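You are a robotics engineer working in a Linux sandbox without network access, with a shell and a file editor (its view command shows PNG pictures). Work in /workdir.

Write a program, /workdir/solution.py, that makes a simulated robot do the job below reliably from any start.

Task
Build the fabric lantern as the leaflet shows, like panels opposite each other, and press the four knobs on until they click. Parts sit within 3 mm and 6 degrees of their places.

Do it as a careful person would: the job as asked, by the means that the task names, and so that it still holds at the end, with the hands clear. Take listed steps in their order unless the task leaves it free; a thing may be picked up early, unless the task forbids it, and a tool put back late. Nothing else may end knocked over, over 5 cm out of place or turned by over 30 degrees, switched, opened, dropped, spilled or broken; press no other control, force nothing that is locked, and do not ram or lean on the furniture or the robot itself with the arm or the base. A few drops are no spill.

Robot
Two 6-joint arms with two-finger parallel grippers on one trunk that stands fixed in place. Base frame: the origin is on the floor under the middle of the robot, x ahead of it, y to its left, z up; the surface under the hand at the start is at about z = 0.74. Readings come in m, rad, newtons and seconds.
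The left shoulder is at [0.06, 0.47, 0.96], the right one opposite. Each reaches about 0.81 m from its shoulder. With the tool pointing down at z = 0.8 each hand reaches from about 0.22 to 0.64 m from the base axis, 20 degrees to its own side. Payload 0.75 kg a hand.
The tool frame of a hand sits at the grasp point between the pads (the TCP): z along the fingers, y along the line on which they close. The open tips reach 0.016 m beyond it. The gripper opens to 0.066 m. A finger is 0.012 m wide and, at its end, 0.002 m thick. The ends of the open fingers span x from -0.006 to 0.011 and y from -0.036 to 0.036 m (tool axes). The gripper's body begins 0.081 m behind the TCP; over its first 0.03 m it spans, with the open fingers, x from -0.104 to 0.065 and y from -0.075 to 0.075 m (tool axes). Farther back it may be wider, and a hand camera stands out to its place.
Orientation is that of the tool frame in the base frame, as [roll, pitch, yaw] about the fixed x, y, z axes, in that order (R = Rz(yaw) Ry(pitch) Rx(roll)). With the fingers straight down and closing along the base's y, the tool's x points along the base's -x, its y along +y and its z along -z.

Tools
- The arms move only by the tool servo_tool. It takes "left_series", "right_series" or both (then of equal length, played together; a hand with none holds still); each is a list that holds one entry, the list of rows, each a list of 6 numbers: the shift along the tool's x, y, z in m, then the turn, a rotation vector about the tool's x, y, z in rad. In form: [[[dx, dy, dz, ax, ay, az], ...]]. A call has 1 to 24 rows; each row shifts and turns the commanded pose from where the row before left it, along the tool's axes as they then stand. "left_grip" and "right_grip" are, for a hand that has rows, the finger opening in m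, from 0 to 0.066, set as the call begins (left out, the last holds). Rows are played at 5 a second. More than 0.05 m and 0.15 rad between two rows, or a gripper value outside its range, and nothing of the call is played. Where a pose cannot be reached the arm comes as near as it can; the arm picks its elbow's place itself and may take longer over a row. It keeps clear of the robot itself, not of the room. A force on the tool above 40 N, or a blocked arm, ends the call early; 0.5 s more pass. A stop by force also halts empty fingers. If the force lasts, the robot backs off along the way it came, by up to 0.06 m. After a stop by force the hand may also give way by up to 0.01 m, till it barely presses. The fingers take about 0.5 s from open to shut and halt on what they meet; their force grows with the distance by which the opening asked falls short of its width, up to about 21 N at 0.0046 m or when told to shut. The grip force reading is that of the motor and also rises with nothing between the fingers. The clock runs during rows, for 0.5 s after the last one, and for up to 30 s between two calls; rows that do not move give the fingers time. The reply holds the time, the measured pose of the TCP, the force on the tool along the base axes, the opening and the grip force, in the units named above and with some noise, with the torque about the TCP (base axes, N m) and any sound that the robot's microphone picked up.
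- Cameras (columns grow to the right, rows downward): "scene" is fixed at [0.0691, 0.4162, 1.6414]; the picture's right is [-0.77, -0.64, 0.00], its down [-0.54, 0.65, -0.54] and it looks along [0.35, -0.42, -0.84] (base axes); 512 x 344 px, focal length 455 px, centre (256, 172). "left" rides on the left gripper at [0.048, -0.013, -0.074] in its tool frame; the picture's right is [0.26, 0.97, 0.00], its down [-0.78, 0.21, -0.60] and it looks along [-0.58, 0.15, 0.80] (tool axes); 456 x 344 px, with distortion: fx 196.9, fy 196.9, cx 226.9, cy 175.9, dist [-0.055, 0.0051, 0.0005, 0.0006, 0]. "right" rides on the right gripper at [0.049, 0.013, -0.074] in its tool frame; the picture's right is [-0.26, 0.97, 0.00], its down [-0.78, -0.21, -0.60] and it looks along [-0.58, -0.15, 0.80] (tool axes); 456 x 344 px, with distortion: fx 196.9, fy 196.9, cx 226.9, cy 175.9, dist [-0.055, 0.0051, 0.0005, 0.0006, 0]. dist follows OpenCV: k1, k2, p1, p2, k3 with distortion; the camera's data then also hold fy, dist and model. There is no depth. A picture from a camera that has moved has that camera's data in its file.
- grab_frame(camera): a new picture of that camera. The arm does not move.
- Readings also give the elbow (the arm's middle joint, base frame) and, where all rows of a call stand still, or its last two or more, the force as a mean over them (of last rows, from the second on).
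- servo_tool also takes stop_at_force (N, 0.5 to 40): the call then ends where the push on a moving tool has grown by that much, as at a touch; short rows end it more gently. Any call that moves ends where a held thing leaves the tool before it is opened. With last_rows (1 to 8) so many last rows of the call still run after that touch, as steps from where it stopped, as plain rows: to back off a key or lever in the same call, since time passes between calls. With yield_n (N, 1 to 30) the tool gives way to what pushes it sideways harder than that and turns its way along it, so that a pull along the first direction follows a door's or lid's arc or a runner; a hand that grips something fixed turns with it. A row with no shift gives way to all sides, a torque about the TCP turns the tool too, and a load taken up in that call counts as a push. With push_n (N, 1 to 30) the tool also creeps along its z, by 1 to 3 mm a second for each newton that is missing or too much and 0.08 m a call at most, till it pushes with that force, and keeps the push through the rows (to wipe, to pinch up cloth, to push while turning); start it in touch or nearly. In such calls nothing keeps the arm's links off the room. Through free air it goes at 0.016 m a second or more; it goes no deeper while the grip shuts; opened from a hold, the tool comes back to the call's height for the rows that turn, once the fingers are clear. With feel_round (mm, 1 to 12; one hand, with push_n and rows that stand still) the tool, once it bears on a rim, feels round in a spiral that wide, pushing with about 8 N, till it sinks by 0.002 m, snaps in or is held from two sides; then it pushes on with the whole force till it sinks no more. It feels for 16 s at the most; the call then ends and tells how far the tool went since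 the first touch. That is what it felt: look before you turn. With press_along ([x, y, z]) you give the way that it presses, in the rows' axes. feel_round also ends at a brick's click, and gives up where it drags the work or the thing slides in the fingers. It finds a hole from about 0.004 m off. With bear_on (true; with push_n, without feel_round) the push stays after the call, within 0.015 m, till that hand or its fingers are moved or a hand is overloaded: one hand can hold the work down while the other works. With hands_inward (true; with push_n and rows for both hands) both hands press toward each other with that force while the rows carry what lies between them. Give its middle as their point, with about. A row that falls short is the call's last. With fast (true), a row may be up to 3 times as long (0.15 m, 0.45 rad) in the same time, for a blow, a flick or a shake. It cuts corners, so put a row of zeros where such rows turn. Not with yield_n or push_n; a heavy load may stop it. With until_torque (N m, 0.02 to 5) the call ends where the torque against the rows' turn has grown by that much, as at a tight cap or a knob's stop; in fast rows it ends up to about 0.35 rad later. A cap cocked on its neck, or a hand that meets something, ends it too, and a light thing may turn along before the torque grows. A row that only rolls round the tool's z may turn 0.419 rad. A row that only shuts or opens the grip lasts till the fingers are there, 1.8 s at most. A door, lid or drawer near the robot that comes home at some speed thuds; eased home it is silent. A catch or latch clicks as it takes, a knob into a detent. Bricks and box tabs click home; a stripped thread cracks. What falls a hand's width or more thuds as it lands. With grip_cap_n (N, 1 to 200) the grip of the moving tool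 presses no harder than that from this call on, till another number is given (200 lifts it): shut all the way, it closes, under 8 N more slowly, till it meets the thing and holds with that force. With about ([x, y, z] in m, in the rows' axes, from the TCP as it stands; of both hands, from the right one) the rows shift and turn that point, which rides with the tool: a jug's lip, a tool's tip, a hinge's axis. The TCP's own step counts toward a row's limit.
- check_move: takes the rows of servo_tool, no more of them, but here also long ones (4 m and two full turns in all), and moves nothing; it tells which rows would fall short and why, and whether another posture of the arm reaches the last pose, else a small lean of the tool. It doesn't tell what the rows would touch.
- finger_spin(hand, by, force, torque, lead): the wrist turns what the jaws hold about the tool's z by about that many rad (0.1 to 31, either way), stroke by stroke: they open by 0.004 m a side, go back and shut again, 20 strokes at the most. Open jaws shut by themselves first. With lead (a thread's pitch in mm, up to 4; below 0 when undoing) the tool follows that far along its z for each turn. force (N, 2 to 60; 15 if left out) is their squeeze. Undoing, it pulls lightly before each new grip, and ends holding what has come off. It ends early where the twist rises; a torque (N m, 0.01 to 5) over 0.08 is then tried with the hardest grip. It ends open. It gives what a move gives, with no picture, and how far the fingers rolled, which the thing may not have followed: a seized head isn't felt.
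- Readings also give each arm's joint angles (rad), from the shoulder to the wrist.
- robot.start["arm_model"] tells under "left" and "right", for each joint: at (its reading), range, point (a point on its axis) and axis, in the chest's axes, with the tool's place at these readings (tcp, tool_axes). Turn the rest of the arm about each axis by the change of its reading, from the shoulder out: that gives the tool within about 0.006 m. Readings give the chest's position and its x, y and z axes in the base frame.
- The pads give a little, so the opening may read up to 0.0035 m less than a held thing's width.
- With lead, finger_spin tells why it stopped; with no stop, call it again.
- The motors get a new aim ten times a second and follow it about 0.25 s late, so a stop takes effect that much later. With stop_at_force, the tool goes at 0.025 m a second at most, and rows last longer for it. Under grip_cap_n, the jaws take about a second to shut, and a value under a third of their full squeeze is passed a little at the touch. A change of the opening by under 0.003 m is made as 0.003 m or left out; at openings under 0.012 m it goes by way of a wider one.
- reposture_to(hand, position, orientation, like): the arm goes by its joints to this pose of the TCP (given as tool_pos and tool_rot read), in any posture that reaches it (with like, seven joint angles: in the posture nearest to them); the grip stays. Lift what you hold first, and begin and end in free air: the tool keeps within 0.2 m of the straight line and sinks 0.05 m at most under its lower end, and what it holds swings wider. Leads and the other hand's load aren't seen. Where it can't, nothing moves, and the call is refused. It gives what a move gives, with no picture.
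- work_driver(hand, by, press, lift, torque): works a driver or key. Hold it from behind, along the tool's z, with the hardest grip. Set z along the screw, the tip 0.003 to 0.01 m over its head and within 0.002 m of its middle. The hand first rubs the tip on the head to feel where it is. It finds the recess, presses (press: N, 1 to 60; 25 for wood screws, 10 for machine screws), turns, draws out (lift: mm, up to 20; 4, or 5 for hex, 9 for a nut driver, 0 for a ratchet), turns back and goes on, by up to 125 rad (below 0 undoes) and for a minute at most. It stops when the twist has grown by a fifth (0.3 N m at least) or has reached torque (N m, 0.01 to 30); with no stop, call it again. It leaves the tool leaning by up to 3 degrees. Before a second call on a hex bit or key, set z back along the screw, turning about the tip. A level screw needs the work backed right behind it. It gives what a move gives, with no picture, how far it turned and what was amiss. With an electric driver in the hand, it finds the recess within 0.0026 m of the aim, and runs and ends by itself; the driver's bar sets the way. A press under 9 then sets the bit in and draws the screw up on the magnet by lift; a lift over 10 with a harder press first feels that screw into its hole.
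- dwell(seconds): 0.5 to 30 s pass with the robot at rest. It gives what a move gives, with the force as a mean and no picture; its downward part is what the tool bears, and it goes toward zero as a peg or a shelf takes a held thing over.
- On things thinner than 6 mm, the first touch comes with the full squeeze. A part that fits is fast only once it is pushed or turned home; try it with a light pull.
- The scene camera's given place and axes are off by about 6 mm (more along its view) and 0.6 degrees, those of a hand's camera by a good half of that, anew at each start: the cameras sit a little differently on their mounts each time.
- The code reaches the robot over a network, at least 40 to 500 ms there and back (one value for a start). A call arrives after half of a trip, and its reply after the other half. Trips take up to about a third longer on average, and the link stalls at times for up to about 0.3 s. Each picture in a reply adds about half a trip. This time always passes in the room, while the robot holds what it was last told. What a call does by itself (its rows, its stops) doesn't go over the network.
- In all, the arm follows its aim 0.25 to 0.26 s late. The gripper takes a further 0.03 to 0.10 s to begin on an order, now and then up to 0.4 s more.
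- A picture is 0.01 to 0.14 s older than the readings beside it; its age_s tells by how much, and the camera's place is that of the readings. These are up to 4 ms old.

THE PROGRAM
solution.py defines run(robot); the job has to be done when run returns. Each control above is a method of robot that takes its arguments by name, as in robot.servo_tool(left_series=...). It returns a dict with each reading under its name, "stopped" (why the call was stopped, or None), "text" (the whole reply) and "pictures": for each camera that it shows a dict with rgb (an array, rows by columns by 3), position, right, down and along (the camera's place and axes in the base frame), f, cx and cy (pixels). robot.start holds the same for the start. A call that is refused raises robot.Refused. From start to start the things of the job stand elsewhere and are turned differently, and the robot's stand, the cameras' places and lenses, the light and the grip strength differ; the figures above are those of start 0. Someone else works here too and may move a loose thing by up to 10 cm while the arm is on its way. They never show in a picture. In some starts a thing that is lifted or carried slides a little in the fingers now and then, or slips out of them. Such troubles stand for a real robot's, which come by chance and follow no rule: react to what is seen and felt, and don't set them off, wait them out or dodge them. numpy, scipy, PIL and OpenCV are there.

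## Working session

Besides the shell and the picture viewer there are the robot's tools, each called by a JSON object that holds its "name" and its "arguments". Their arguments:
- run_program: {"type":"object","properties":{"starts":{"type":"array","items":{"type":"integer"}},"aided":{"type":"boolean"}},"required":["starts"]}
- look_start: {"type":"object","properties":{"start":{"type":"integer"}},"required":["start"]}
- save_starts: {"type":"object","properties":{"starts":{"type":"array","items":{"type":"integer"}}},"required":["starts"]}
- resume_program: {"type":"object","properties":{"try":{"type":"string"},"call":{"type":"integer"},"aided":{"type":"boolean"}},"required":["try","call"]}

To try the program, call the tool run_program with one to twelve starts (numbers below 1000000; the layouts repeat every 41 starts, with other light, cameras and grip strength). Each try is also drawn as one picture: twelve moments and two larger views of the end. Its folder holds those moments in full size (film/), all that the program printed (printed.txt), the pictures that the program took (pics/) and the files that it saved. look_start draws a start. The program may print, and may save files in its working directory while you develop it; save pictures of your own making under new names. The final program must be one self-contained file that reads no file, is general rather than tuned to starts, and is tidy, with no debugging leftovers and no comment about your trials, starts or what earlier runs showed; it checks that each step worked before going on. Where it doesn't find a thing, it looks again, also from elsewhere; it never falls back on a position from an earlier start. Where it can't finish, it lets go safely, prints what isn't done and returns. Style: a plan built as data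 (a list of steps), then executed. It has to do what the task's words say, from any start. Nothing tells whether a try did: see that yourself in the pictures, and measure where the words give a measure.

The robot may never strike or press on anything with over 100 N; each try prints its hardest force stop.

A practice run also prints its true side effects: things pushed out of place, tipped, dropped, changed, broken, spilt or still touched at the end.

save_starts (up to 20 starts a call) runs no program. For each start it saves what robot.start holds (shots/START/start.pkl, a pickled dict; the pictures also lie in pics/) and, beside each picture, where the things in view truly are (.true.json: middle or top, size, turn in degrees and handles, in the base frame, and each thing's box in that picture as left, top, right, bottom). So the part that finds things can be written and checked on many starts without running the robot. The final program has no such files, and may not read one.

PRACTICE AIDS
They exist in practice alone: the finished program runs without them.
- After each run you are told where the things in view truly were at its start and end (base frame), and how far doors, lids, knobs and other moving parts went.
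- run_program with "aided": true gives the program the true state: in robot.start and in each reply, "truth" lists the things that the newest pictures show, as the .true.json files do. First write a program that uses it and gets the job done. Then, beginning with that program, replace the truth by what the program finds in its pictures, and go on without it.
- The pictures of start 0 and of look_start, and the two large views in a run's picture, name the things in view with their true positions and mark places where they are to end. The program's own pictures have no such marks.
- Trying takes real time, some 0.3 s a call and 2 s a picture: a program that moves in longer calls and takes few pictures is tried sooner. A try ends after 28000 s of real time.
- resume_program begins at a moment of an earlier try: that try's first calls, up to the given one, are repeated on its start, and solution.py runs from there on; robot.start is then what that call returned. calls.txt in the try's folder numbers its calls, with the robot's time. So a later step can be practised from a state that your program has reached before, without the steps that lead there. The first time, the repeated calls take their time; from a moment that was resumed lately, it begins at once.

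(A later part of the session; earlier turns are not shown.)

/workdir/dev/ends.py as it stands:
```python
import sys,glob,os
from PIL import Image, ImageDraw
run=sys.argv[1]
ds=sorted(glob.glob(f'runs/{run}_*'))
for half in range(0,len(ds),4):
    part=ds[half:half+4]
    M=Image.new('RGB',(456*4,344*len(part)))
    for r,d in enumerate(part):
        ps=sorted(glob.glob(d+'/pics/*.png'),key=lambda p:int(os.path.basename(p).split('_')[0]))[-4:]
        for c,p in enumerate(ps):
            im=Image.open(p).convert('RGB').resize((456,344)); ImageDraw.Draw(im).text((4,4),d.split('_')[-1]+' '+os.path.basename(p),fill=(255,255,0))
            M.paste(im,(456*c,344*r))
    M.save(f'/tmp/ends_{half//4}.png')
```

{"name": "run_program", "arguments": {"starts": [239,240,241,242,243,244,245,268,269,274,275,277], "aided": false}}

```text
start 239: the program ran to its end; ended at 1291 s after 662 calls; force stops 0; side effects: none; picture: runs/046_start239/film.png
truly, at the start (base frame, m): lantern base middle [0.365, 0.016, 0.752], turned -100.0 degrees; brass candle cup middle [0.253, -0.147, 0.75], turned 124.0 degrees; battery candle middle [0.225, 0.006, 0.769], turned -164.0 degrees; grooved post middle [0.501, 0.257, 0.835], turned -178.0 degrees; red lantern panel middle [0.446, -0.271, 0.815], turned -3.0 degrees; grooved post middle [0.502, 0.205, 0.835], turned 92.0 degrees; cream lantern panel middle [0.444, -0.312, 0.815], turned -3.0 degrees; grooved post middle [0.504, 0.153, 0.835], turned 92.0 degrees; red lantern panel middle [0.442, -0.36, 0.815], turned -3.0 degrees; grooved post middle [0.505, 0.101, 0.835], turned -178.0 degrees; cream lantern panel middle [0.439, -0.414, 0.815], turned -3.0 degrees; lantern top frame middle [0.275,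 0.32, 0.768], turned -91.0 degrees; red knob middle [0.237, -0.051, 0.749], turned 114.0 degrees; red knob middle [0.423, -0.111, 0.749], turned -98.0 degrees; red knob middle [0.289, 0.158, 0.749], turned 176.0 degrees; red knob middle [0.478, 0.008, 0.749], turned -51.0 degrees
truly, at the end (base frame, m): lantern base middle [0.291, -0.057, 0.752], turned -69.0 degrees; grooved post middle [0.227, -0.028, 0.836], turned -70.0 degrees; red lantern panel middle [0.274, -0.01, 0.833], turned 21.0 degrees; grooved post middle [0.321, 0.008, 0.835], turned -160.0 degrees; cream lantern panel middle [0.338, -0.039, 0.833], turned 111.0 degrees; grooved post middle [0.262, -0.121, 0.835], turned 20.0 degrees; red lantern panel middle [0.309, -0.104, 0.833], turned 21.0 degrees; grooved post middle [0.356, -0.086, 0.836], turned 111.0 degrees; cream lantern panel middle [0.244, -0.074, 0.833], turned 111.0 degrees; lantern top frame middle [0.291, -0.056, 0.932], turned 21.0 degrees; red knob middle [0.262, -0.121, 0.923], turned 2.0 degrees; red knob middle [0.356, -0.086, 0.923], turned -46.0 degrees; red knob middle [0.321, 0.008, 0.923], turned -159.0 degrees; red knob middle [0.226, -0.028, 0.923], turned -20.0 degrees; panel block middle [0.443, -0.339, 0.752], turned -93.0 degrees
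lay the base between the arms: the fingers missed the base
The lantern is built.

start 240: the program ran to its end; ended at 1004 s after 559 calls; force stops 0; side effects: none; picture: runs/046_start240/film.png
truly, at the start (base frame, m): lantern base middle [0.472, -0.106, 0.752], turned 125.0 degrees; brass candle cup middle [0.309, -0.306, 0.75], turned -169.0 degrees; battery candle middle [0.223, -0.191, 0.769], turned 61.0 degrees; grooved post middle [0.485, 0.268, 0.835], turned -179.0 degrees; red lantern panel middle [0.483, -0.27, 0.815], turned 11.0 degrees; grooved post middle [0.486, 0.216, 0.835], turned 91.0 degrees; cream lantern panel middle [0.491, -0.311, 0.815], turned 11.0 degrees; grooved post middle [0.487, 0.164, 0.835], turned 91.0 degrees; red lantern panel middle [0.5, -0.359, 0.815], turned 11.0 degrees; grooved post middle [0.487, 0.112, 0.835], turned -179.0 degrees; cream lantern panel middle [0.51, -0.412, 0.815], turned 11.0 degrees; lantern top frame middle [0.314, 0.137, 0.768], turned 89.0 degrees; red knob middle [0.337, -0.014, 0.749], turned -94.0 degrees; red knob middle [0.495, 0.044, 0.749], turned 22.0 degrees; red knob middle [0.322, -0.152, 0.749], turned 119.0 degrees; red knob middle [0.55, 0.175, 0.749], turned -132.0 degrees
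truly, at the end (base frame, m): lantern base middle [0.288, -0.07, 0.752], turned 111.0 degrees; grooved post middle [0.317, -0.006, 0.835], turned -159.0 degrees; red lantern panel middle [0.27, -0.024, 0.833], turned 21.0 degrees; grooved post middle [0.223, -0.042, 0.836], turned -69.0 degrees; cream lantern panel middle [0.335, -0.052, 0.833], turned 111.0 degrees; grooved post middle [0.26, -0.135, 0.835], turned 21.0 degrees; red lantern panel middle [0.306, -0.117, 0.833], turned 21.0 degrees; grooved post middle [0.353, -0.099, 0.836], turned 111.0 degrees; cream lantern panel middle [0.242, -0.088, 0.833], turned 111.0 degrees; lantern top frame middle [0.289, -0.07, 0.932], turned -159.0 degrees; red knob middle [0.353, -0.099, 0.923], turned -98.0 degrees; red knob middle [0.223, -0.042, 0.923], turned 0.0 degrees; red knob middle [0.26, -0.135, 0.923], turned 176.0 degrees; red knob middle [0.317, -0.006, 0.923], turned 176.0 degrees; panel block middle [0.496, -0.338, 0.752], turned -79.0 degrees
The lantern is built.

start 241: the program ran to its end; ended at 1180 s after 605 calls; force stops 0; side effects: none; picture: runs/046_start241/film.png
truly, at the start (base frame, m): lantern base middle [0.447, -0.033, 0.752], turned 174.0 degrees; brass candle cup middle [0.248, -0.187, 0.75], turned 150.0 degrees; battery candle middle [0.453, 0.101, 0.769], turned 151.0 degrees; grooved post middle [0.549, 0.351, 0.835], turned 156.0 degrees; red lantern panel middle [0.45, -0.25, 0.815], turned 8.0 degrees; grooved post middle [0.528, 0.303, 0.835], turned 66.0 degrees; cream lantern panel middle [0.456, -0.291, 0.815], turned 8.0 degrees; grooved post middle [0.507, 0.256, 0.835], turned 66.0 degrees; red lantern panel middle [0.462, -0.339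, 0.815], turned 8.0 degrees; grooved post middle [0.486, 0.208, 0.835], turned 156.0 degrees; cream lantern panel middle [0.47, -0.393, 0.815], turned 8.0 degrees; lantern top frame middle [0.309, 0.285, 0.768], turned -179.0 degrees; red knob middle [0.301, 0.093, 0.749], turned -34.0 degrees; red knob middle [0.386, -0.157, 0.749], turned -152.0 degrees; red knob middle [0.342, 0.154, 0.749], turned -75.0 degrees; red knob middle [0.274, 0.039, 0.749], turned -158.0 degrees
truly, at the end (base frame, m): lantern base middle [0.288, -0.066, 0.752], turned -158.0 degrees; brass candle cup middle [0.287, -0.065, 0.767], turned -68.0 degrees; battery candle middle [0.287, -0.065, 0.79], turned 102.0 degrees; grooved post middle [0.315, 0.0, 0.835], turned -158.0 degrees; red lantern panel middle [0.268, -0.019, 0.833], turned 22.0 degrees; grooved post middle [0.222, -0.038, 0.835], turned -68.0 degrees; cream lantern panel middle [0.334, -0.047, 0.833], turned 112.0 degrees; grooved post middle [0.26, -0.131, 0.835], turned 23.0 degrees; red lantern panel middle [0.306, -0.112, 0.833], turned 22.0 degrees; grooved post middle [0.353, -0.093, 0.835], turned 113.0 degrees; cream lantern panel middle [0.241, -0.084, 0.833], turned 112.0 degrees; lantern top frame middle [0.288, -0.065, 0.932], turned 22.0 degrees; red knob middle [0.222, -0.038, 0.923], turned 85.0 degrees; red knob middle [0.353, -0.093, 0.923], turned -74.0 degrees; red knob middle [0.315, 0.0, 0.923], turned -79.0 degrees; red knob middle [0.26, -0.131, 0.923], turned -18.0 degrees
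set the cup into the base: the cup is not where it was
The lantern is built.

start 242: the program ran to its end; ended at 1060 s after 576 calls; force stops 0; side effects: none; picture: runs/046_start242/film.png
truly, at the start (base frame, m): lantern base middle [0.487, -0.084, 0.752], turned 71.0 degrees; brass candle cup middle [0.318, -0.176, 0.75], turned 20.0 degrees; battery candle middle [0.242, -0.154, 0.769], turned -52.0 degrees; grooved post middle [0.513, 0.281, 0.835], turned 151.0 degrees; red lantern panel middle [0.44, -0.29, 0.815], turned 29.0 degrees; grooved post middle [0.487, 0.235, 0.835], turned 61.0 degrees; cream lantern panel middle [0.461, -0.326, 0.815], turned 29.0 degrees; grooved post middle [0.462, 0.19, 0.835], turned 61.0 degrees; red lantern panel middle [0.484, -0.368, 0.815], turned 29.0 degrees; grooved post middle [0.437, 0.145, 0.835], turned 151.0 degrees; cream lantern panel middle [0.51, -0.416, 0.815], turned 29.0 degrees; lantern top frame middle [0.303, 0.317, 0.768], turned -100.0 degrees; red knob middle [0.326, -0.022, 0.749], turned -103.0 degrees; red knob middle [0.287, 0.205, 0.749], turned -117.0 degrees; red knob middle [0.307, -0.08, 0.749], turned 48.0 degrees; red knob middle [0.54, 0.054, 0.749], turned 115.0 degrees
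truly, at the end (base frame, m): lantern base middle [0.283, -0.065, 0.752], turned 112.0 degrees; grooved post middle [0.348, -0.093, 0.835], turned 112.0 degrees; red lantern panel middle [0.265, -0.019, 0.833], turned 22.0 degrees; grooved post middle [0.255, -0.13, 0.835], turned 22.0 degrees; cream lantern panel middle [0.237, -0.084, 0.833], turned 112.0 degrees; grooved post middle [0.218, -0.038, 0.836], turned -68.0 degrees; red lantern panel middle [0.302, -0.112, 0.833], turned 22.0 degrees; grooved post middle [0.311, 0.0, 0.835], turned -159.0 degrees; cream lantern panel middle [0.33, -0.047, 0.833], turned 112.0 degrees; lantern top frame middle [0.283, -0.065, 0.932], turned 22.0 degrees; red knob middle [0.255, -0.13, 0.923], turned -101.0 degrees; red knob middle [0.311, 0.0, 0.923], turned -95.0 degrees; red knob middle [0.348, -0.093, 0.923], turned 99.0 degrees; red knob middle [0.218, -0.038, 0.923], turned 86.0 degrees; panel block middle [0.474, -0.35, 0.752], turned -61.0 degrees; post block middle [0.476, 0.212, 0.752], turned -119.0 degrees
lay the top frame on the pins: the top frame is not where it was
The lantern is built.

start 243: the program ran to its end; ended at 1090 s after 620 calls; force stops 0; side effects: none; picture: runs/046_start243/film.png
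truly, at the start (base frame, m): lantern base middle [0.561, -0.032, 0.752], turned 150.0 degrees; brass candle cup middle [0.335, 0.023, 0.75], turned -128.0 degrees; battery candle middle [0.458, 0.101, 0.769], turned 64.0 degrees; grooved post middle [0.682, 0.29, 0.835], turned 140.0 degrees; red lantern panel middle [0.582, -0.3, 0.815], turned -6.0 degrees; grooved post middle [0.649, 0.25, 0.835], turned 50.0 degrees; cream lantern panel middle [0.577, -0.342, 0.815], turned -6.0 degrees; grooved post middle [0.616, 0.21, 0.835], turned 50.0 degrees; red lantern panel middle [0.572, -0.389, 0.815], turned -6.0 degrees; grooved post middle [0.583, 0.17, 0.835], turned 140.0 degrees; cream lantern panel middle [0.567, -0.443, 0.815], turned -6.0 degrees; lantern top frame middle [0.396, 0.236, 0.768], turned 46.0 degrees; red knob middle [0.53, -0.184, 0.749], turned 62.0 degrees; red knob middle [0.439, -0.162, 0.749], turned 68.0 degrees; red knob middle [0.336, -0.159, 0.749], turned 174.0 degrees; red knob middle [0.391, -0.106, 0.749], turned -153.0 degrees
truly, at the end (base frame, m): lantern base middle [0.347, -0.073, 0.752], turned 117.0 degrees; grooved post middle [0.414, -0.095, 0.835], turned 117.0 degrees; red lantern panel middle [0.324, -0.028, 0.833], turned 27.0 degrees; grooved post middle [0.325, -0.141, 0.835], turned 26.0 degrees; grooved post middle [0.279, -0.052, 0.836], turned -63.0 degrees; red lantern panel middle [0.369, -0.118, 0.833], turned 27.0 degrees; grooved post middle [0.368, -0.006, 0.836], turned -153.0 degrees; cream lantern panel middle [0.302, -0.096, 0.833], turned 117.0 degrees; lantern top frame middle [0.347, -0.073, 0.932], turned -153.0 degrees; red knob middle [0.414, -0.095, 0.923], turned 126.0 degrees; red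 knob middle [0.279, -0.052, 0.923], turned 126.0 degrees; red knob middle [0.368, -0.006, 0.923], turned 142.0 degrees; red knob middle [0.325, -0.141, 0.923], turned -104.0 degrees; panel block middle [0.575, -0.369, 0.752], turned -96.0 degrees
set the cup into the base: the cup slipped out of the fingers
The lantern is built.

start 244: the program ran to its end; ended at 965 s after 550 calls; force stops 0; side effects: none; picture: runs/046_start244/film.png
truly, at the start (base frame, m): lantern base middle [0.461, -0.066, 0.752], turned -95.0 degrees; brass candle cup middle [0.59, -0.104, 0.75], turned -9.0 degrees; battery candle middle [0.33, -0.056, 0.769], turned -107.0 degrees; grooved post middle [0.544, 0.279, 0.835], turned -175.0 degrees; red lantern panel middle [0.514, -0.311, 0.815], turned 14.0 degrees; grooved post middle [0.549, 0.227, 0.835], turned 95.0 degrees; cream lantern panel middle [0.525, -0.352, 0.815], turned 14.0 degrees; grooved post middle [0.553, 0.175, 0.835], turned 95.0 degrees; red lantern panel middle [0.537, -0.398, 0.815], turned 14.0 degrees; grooved post middle [0.558, 0.123, 0.835], turned -175.0 degrees; cream lantern panel middle [0.55, -0.451, 0.815], turned 14.0 degrees; lantern top frame middle [0.406, 0.133, 0.768], turned 168.0 degrees; red knob middle [0.274, 0.089, 0.749], turned 112.0 degrees; red knob middle [0.361, -0.242, 0.749], turned 69.0 degrees; red knob middle [0.338, -0.161, 0.749], turned 61.0 degrees; red knob middle [0.445, -0.215, 0.749], turned -142.0 degrees
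truly, at the end (base frame, m): lantern base middle [0.299, -0.077, 0.752], turned -68.0 degrees; brass candle cup middle [0.299, -0.077, 0.767], turned 40.0 degrees; battery candle middle [0.299, -0.078, 0.79], turned -104.0 degrees; grooved post middle [0.327, -0.012, 0.835], turned -158.0 degrees; red lantern panel middle [0.281, -0.03, 0.833], turned 22.0 degrees; grooved post middle [0.235, -0.049, 0.835], turned -68.0 degrees; cream lantern panel middle [0.346, -0.059, 0.833], turned 112.0 degrees; grooved post middle [0.272, -0.142, 0.835], turned 21.0 degrees; red lantern panel middle [0.318, -0.124, 0.833], turned 22.0 degrees; grooved post middle [0.364, -0.105, 0.835], turned 112.0 degrees; cream lantern panel middle [0.253, -0.095, 0.833], turned 112.0 degrees; lantern top frame middle [0.3, -0.077, 0.932], turned 21.0 degrees; red knob middle [0.235, -0.049, 0.923], turned -127.0 degrees; red knob middle [0.272, -0.142, 0.923], turned 120.0 degrees; red knob middle [0.327, -0.012, 0.923], turned 76.0 degrees; red knob middle [0.365, -0.105, 0.923], turned -97.0 degrees
The lantern is built.

start 245: the program ran to its end; ended at 1221 s after 564 calls; force stops 0; side effects: none; picture: runs/046_start245/film.png
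truly, at the start (base frame, m): lantern base middle [0.418, -0.08, 0.752], turned 152.0 degrees; brass candle cup middle [0.244, -0.095, 0.75], turned 158.0 degrees; battery candle middle [0.278, -0.212, 0.769], turned -73.0 degrees; grooved post middle [0.551, 0.302, 0.835], turned 162.0 degrees; red lantern panel middle [0.509, -0.276, 0.815], turned -31.0 degrees; grooved post middle [0.535, 0.253, 0.835], turned 72.0 degrees; cream lantern panel middle [0.487, -0.311, 0.815], turned -31.0 degrees; grooved post middle [0.518, 0.204, 0.835], turned 72.0 degrees; red lantern panel middle [0.462, -0.352, 0.815], turned -31.0 degrees; grooved post middle [0.502, 0.154, 0.835], turned 162.0 degrees; cream lantern panel middle [0.434, -0.399, 0.815], turned -31.0 degrees; lantern top frame middle [0.318, 0.278, 0.768], turned 12.0 degrees; red knob middle [0.344, -0.205, 0.749], turned 50.0 degrees; red knob middle [0.423, 0.165, 0.749], turned 144.0 degrees; red knob middle [0.553, 0.016, 0.749], turned 98.0 degrees; red knob middle [0.278, -0.301, 0.749], turned 166.0 degrees
truly, at the end (base frame, m): lantern base middle [0.292, -0.072, 0.752], turned 111.0 degrees; grooved post middle [0.357, -0.1, 0.836], turned 111.0 degrees; red lantern panel middle [0.274, -0.025, 0.833], turned 21.0 degrees; grooved post middle [0.263, -0.136, 0.835], turned 21.0 degrees; cream lantern panel middle [0.339, -0.054, 0.833], turned 111.0 degrees; grooved post middle [0.227, -0.043, 0.836], turned -69.0 degrees; red lantern panel middle [0.31, -0.119, 0.833], turned 21.0 degrees; grooved post middle [0.321, -0.007, 0.835], turned -159.0 degrees; cream lantern panel middle [0.245, -0.089, 0.833], turned 111.0 degrees; lantern top frame middle [0.292, -0.071, 0.932], turned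 -159.0 degrees; red knob middle [0.263, -0.136, 0.923], turned -159.0 degrees; red knob middle [0.321, -0.007, 0.923], turned 132.0 degrees; red knob middle [0.227, -0.043, 0.923], turned 71.0 degrees; panel block middle [0.473, -0.335, 0.752], turned -121.0 degrees
The lantern is built.

start 268: the program ran to its end; ended at 974 s after 522 calls; force stops 0; side effects: none; picture: runs/046_start268/film.png
truly, at the start (base frame, m): lantern base middle [0.328, -0.096, 0.752], turned 180.0 degrees; brass candle cup middle [0.618, -0.051, 0.75], turned -127.0 degrees; battery candle middle [0.605, -0.251, 0.769], turned -138.0 degrees; grooved post middle [0.559, 0.27, 0.835], turned -174.0 degrees; red lantern panel middle [0.469, -0.197, 0.815], turned 0.0 degrees; grooved post middle [0.564, 0.218, 0.835], turned 96.0 degrees; cream lantern panel middle [0.469, -0.239, 0.815], turned 0.0 degrees; grooved post middle [0.57, 0.166, 0.835], turned 96.0 degrees; red lantern panel middle [0.469, -0.287, 0.815], turned 0.0 degrees; grooved post middle [0.575, 0.115, 0.835], turned -174.0 degrees; cream lantern panel middle [0.469, -0.341, 0.815], turned 0.0 degrees; lantern top frame middle [0.385, 0.273, 0.768], turned 74.0 degrees; red knob middle [0.266, 0.243, 0.749], turned -71.0 degrees; red knob middle [0.496, -0.047, 0.749], turned -11.0 degrees; red knob middle [0.435, 0.069, 0.749], turned 78.0 degrees; red knob middle [0.301, 0.061, 0.749], turned -176.0 degrees
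truly, at the end (base frame, m): lantern base middle [0.293, -0.069, 0.752], turned -158.0 degrees; brass candle cup middle [0.294, -0.069, 0.767], turned 45.0 degrees; battery candle middle [0.294, -0.068, 0.79], turned -178.0 degrees; grooved post middle [0.321, -0.004, 0.835], turned -159.0 degrees; red lantern panel middle [0.275, -0.023, 0.833], turned 22.0 degrees; grooved post middle [0.228, -0.041, 0.836], turned -68.0 degrees; cream lantern panel middle [0.34, -0.051, 0.833], turned 112.0 degrees; grooved post middle [0.265, -0.134, 0.835], turned 21.0 degrees; red lantern panel middle [0.312, -0.116, 0.833], turned 22.0 degrees; grooved post middle [0.358, -0.097, 0.836], turned 112.0 degrees; cream lantern panel middle [0.247, -0.088, 0.833], turned 112.0 degrees; lantern top frame middle [0.293, -0.069, 0.932], turned -158.0 degrees; red knob middle [0.229, -0.041, 0.923], turned 113.0 degrees; red knob middle [0.265, -0.134, 0.923], turned 41.0 degrees; red knob middle [0.321, -0.004, 0.923], turned -144.0 degrees; panel block middle [0.469, -0.266, 0.752], turned -90.0 degrees
clear the space around the base: the knob is not where it was
The lantern is built.

start 269: the program ran to its end; ended at 1551 s after 858 calls; force stops 0; side effects: none; picture: runs/046_start269/film.png
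truly, at the start (base frame, m): lantern base middle [0.433, 0.077, 0.752], turned -67.0 degrees; brass candle cup middle [0.618, -0.235, 0.75], turned 81.0 degrees; battery candle middle [0.437, -0.104, 0.769], turned 113.0 degrees; grooved post middle [0.589, 0.211, 0.835], turned -168.0 degrees; red lantern panel middle [0.449, -0.205, 0.815], turned 23.0 degrees; grooved post middle [0.6, 0.16, 0.835], turned 102.0 degrees; cream lantern panel middle [0.465, -0.244, 0.815], turned 23.0 degrees; grooved post middle [0.611, 0.11, 0.835], turned 102.0 degrees; red lantern panel middle [0.484, -0.288, 0.815], turned 23.0 degrees; grooved post middle [0.622, 0.059, 0.835], turned -168.0 degrees; cream lantern panel middle [0.505, -0.338, 0.815], turned 23.0 degrees; lantern top frame middle [0.439, 0.284, 0.768], turned 71.0 degrees; red knob middle [0.329, -0.13, 0.749], turned -111.0 degrees; red knob middle [0.552, -0.109, 0.749], turned -84.0 degrees; red knob middle [0.555, 0.353, 0.749], turned 162.0 degrees; red knob middle [0.31, -0.026, 0.749], turned -62.0 degrees
truly, at the end (base frame, m): lantern base middle [0.397, -0.051, 0.752], turned -58.0 degrees; grooved post middle [0.408, 0.02, 0.836], turned 122.0 degrees; red lantern panel middle [0.367, -0.007, 0.834], turned 33.0 degrees; grooved post middle [0.469, -0.071, 0.836], turned 123.0 degrees; cream lantern panel middle [0.353, -0.078, 0.834], turned 122.0 degrees; grooved post middle [0.383, -0.124, 0.836], turned 32.0 degrees; red lantern panel middle [0.426, -0.097, 0.833], turned 32.0 degrees; grooved post middle [0.325, -0.034, 0.836], turned -58.0 degrees; cream lantern panel middle [0.433, -0.029, 0.843], turned 123.0 degrees; lantern top frame middle [0.439, 0.284, 0.768], turned 71.0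 degrees; red knob middle [0.319, -0.305, 0.749], turned -86.0 degrees; red knob middle [0.552, -0.109, 0.749], turned -84.0 degrees; red knob middle [0.371, -0.428, 0.749], turned -89.0 degrees; panel block middle [0.476, -0.269, 0.752], turned -67.0 degrees
lay the base between the arms: the knob is not where it was
slide cream panel 2 into the grooves: the cream panel has slid too far in the fingers
slide cream panel 2 into the grooves: no cream panel was found
slide cream panel 2 into the grooves: no cream panel was found
slide cream panel 2 into the grooves: no cream panel was found
slide cream panel 2 into the grooves: no cream panel was found
slide cream panel 2 into the grooves: no cream panel was found
slide cream panel 2 into the grooves: no cream panel was found
slide cream panel 2 into the grooves: no cream panel was found
Not done: slide cream panel 2 into the grooves; lay the top frame on the pins; set knob 1 on its pin; press knob 1 until it clicks; set knob 2 on its pin; press knob 2 until it clicks; set knob 3 on its pin; press knob 3 until it clicks; set knob 4 on its pin; press knob 4 until it clicks; check the finished lantern

start 274: the program ran to its end; ended at 1103 s after 614 calls; force stops 0; side effects: none; picture: runs/046_start274/film.png
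truly, at the start (base frame, m): lantern base middle [0.414, -0.072, 0.752], turned -111.0 degrees; brass candle cup middle [0.254, -0.099, 0.75], turned -9.0 degrees; battery candle middle [0.26, -0.191, 0.769], turned 113.0 degrees; grooved post middle [0.512, 0.275, 0.835], turned 174.0 degrees; red lantern panel middle [0.487, -0.29, 0.815], turned -10.0 degrees; grooved post middle [0.506, 0.224, 0.835], turned 84.0 degrees; cream lantern panel middle [0.48, -0.331, 0.815], turned -10.0 degrees; grooved post middle [0.501, 0.172, 0.835], turned 84.0 degrees; red lantern panel middle [0.471, -0.378, 0.815], turned -10.0 degrees; grooved post middle [0.495, 0.12, 0.835], turned 174.0 degrees; cream lantern panel middle [0.462, -0.432, 0.815], turned -10.0 degrees; lantern top frame middle [0.34, 0.2, 0.768], turned -90.0 degrees; red knob middle [0.299, 0.071, 0.749], turned -137.0 degrees; red knob middle [0.259, 0.004, 0.749], turned 165.0 degrees; red knob middle [0.254, 0.315, 0.749], turned 123.0 degrees; red knob middle [0.563, -0.131, 0.749], turned -67.0 degrees
truly, at the end (base frame, m): lantern base middle [0.283, -0.063, 0.752], turned -158.0 degrees; brass candle cup middle [0.283, -0.064, 0.767], turned -16.0 degrees; battery candle middle [0.282, -0.064, 0.79], turned -137.0 degrees; grooved post middle [0.348, -0.091, 0.836], turned 112.0 degrees; red lantern panel middle [0.264, -0.017, 0.833], turned 22.0 degrees; grooved post middle [0.256, -0.129, 0.835], turned 22.0 degrees; cream lantern panel middle [0.329, -0.044, 0.833], turned 112.0 degrees; grooved post middle [0.218, -0.036, 0.836], turned -69.0 degrees; red lantern panel middle [0.302, -0.11, 0.833], turned 22.0 degrees; grooved post middle [0.311, 0.002, 0.835], turned -158.0 degrees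; cream lantern panel middle [0.237, -0.082, 0.833], turned 112.0 degrees; lantern top frame middle [0.283, -0.063, 0.932], turned 22.0 degrees; red knob middle [0.348, -0.091, 0.923], turned -116.0 degrees; red knob middle [0.256, -0.129, 0.923], turned -135.0 degrees; red knob middle [0.218, -0.036, 0.923], turned -59.0 degrees; red knob middle [0.311, 0.002, 0.923], turned -16.0 degrees
The lantern is built.

start 275: the program ran to its end; ended at 1016 s after 557 calls; force stops 0; side effects: none; picture: runs/046_start275/film.png
truly, at the start (base frame, m): lantern base middle [0.501, -0.022, 0.752], turned 15.0 degrees; brass candle cup middle [0.35, -0.103, 0.75], turned 93.0 degrees; battery candle middle [0.285, 0.019, 0.769], turned 107.0 degrees; grooved post middle [0.478, 0.268, 0.835], turned -170.0 degrees; red lantern panel middle [0.417, -0.217, 0.815], turned 10.0 degrees; grooved post middle [0.487, 0.217, 0.835], turned 100.0 degrees; cream lantern panel middle [0.424, -0.258, 0.815], turned 10.0 degrees; grooved post middle [0.496, 0.166, 0.835], turned 100.0 degrees; red lantern panel middle [0.432, -0.306, 0.815], turned 10.0 degrees; grooved post middle [0.505, 0.115, 0.835], turned -170.0 degrees; cream lantern panel middle [0.441, -0.359, 0.815], turned 10.0 degrees; lantern top frame middle [0.326, 0.342, 0.768], turned 176.0 degrees; red knob middle [0.292, -0.137, 0.749], turned -91.0 degrees; red knob middle [0.371, 0.032, 0.749], turned 98.0 degrees; red knob middle [0.318, 0.101, 0.749], turned -10.0 degrees; red knob middle [0.233, 0.149, 0.749], turned 10.0 degrees
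truly, at the end (base frame, m): lantern base middle [0.287, -0.068, 0.752], turned 21.0 degrees; grooved post middle [0.352, -0.097, 0.835], turned 111.0 degrees; red lantern panel middle [0.268, -0.022, 0.833], turned 21.0 degrees; grooved post middle [0.258, -0.133, 0.835], turned 20.0 degrees; cream lantern panel middle [0.333, -0.05, 0.833], turned 111.0 degrees; grooved post middle [0.315, -0.004, 0.835], turned -159.0 degrees; red lantern panel middle [0.304, -0.115, 0.833], turned 21.0 degrees; grooved post middle [0.222, -0.04, 0.835], turned -69.0 degrees; cream lantern panel middle [0.24, -0.086, 0.833], turned 111.0 degrees; lantern top frame middle [0.286, -0.068, 0.932], turned 21.0 degrees; red knob middle [0.258, -0.133, 0.923], turned -113.0 degrees; red knob middle [0.352, -0.097, 0.923], turned 107.0 degrees; red knob middle [0.315, -0.004, 0.923], turned -28.0 degrees; red knob middle [0.222, -0.04, 0.923], turned 136.0 degrees; panel block middle [0.428, -0.285, 0.752], turned -80.0 degrees
The lantern is built.

start 277: the program ran to its end; ended at 1239 s after 568 calls; force stops 0; side effects: none; picture: runs/046_start277/film.png
truly, at the start (base frame, m): lantern base middle [0.476, -0.125, 0.752], turned 145.0 degrees; brass candle cup middle [0.323, 0.039, 0.75], turned 19.0 degrees; battery candle middle [0.234, -0.291, 0.769], turned 1.0 degrees; grooved post middle [0.497, 0.275, 0.835], turned -162.0 degrees; red lantern panel middle [0.418, -0.311, 0.815], turned -24.0 degrees; grooved post middle [0.513, 0.225, 0.835], turned 108.0 degrees; cream lantern panel middle [0.401, -0.349, 0.815], turned -24.0 degrees; grooved post middle [0.529, 0.175, 0.835], turned 108.0 degrees; red lantern panel middle [0.381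, -0.393, 0.815], turned -24.0 degrees; grooved post middle [0.544, 0.126, 0.835], turned -162.0 degrees; cream lantern panel middle [0.359, -0.442, 0.815], turned -24.0 degrees; lantern top frame middle [0.358, 0.206, 0.768], turned -167.0 degrees; red knob middle [0.474, 0.059, 0.749], turned -9.0 degrees; red knob middle [0.216, 0.001, 0.749], turned 91.0 degrees; red knob middle [0.247, 0.158, 0.749], turned 74.0 degrees; red knob middle [0.31, -0.045, 0.749], turned 100.0 degrees
truly, at the end (base frame, m): lantern base middle [0.284, -0.072, 0.752], turned 112.0 degrees; brass candle cup middle [0.285, -0.072, 0.767], turned 41.0 degrees; battery candle middle [0.285, -0.072, 0.79], turned -133.0 degrees; grooved post middle [0.219, -0.044, 0.836], turned -68.0 degrees; cream lantern panel middle [0.331, -0.053, 0.833], turned 112.0 degrees; grooved post middle [0.256, -0.137, 0.835], turned 22.0 degrees; red lantern panel middle [0.303, -0.119, 0.833], turned 22.0 degrees; grooved post middle [0.349, -0.1, 0.836], turned 112.0 degrees; cream lantern panel middle [0.238, -0.091, 0.833], turned 112.0 degrees; lantern top frame middle [0.284, -0.072, 0.932], turned 21.0 degrees; red knob middle [0.312, -0.007, 0.923], turned -20.0 degrees; red knob middle [0.256, -0.137, 0.923], turned -146.0 degrees; red knob middle [0.22, -0.044, 0.923], turned -111.0 degrees; red knob middle [0.349, -0.1, 0.923], turned 130.0 degrees; panel block middle [0.39, -0.374, 0.752], turned -114.0 degrees
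set knob 2 on its pin: the knob does not sit in its place
The lantern is built.
```

```bash
cd /workdir; python dev/ends.py 046
```

```text
(no output)
```

```bash
cd /workdir; ls runs | tail -15; ls runs/046_start269; cat runs/046_start269/printed.txt | tail -40
```

```text
043_start237
044_start236
045_start228
046_start239
046_start240
046_start241
046_start242
046_start243
046_start244
046_start245
046_start268
046_start269
046_start274
046_start275
046_start277
calls.txt
film
film.png
pics
printed.txt
solution.py
lay the base between the arms: the knob is not where it was
slide cream panel 2 into the grooves: the cream panel has slid too far in the fingers
slide cream panel 2 into the grooves: no cream panel was found
slide cream panel 2 into the grooves: no cream panel was found
slide cream panel 2 into the grooves: no cream panel was found
slide cream panel 2 into the grooves: no cream panel was found
slide cream panel 2 into the grooves: no cream panel was found
slide cream panel 2 into the grooves: no cream panel was found
slide cream panel 2 into the grooves: no cream panel was found
Not done: slide cream panel 2 into the grooves; lay the top frame on the pins; set knob 1 on its pin; press knob 1 until it clicks; set knob 2 on its pin; press knob 2 until it clicks; set knob 3 on its pin; press knob 3 until it clicks; set knob 4 on its pin; press knob 4 until it clicks; check the finished lantern
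```

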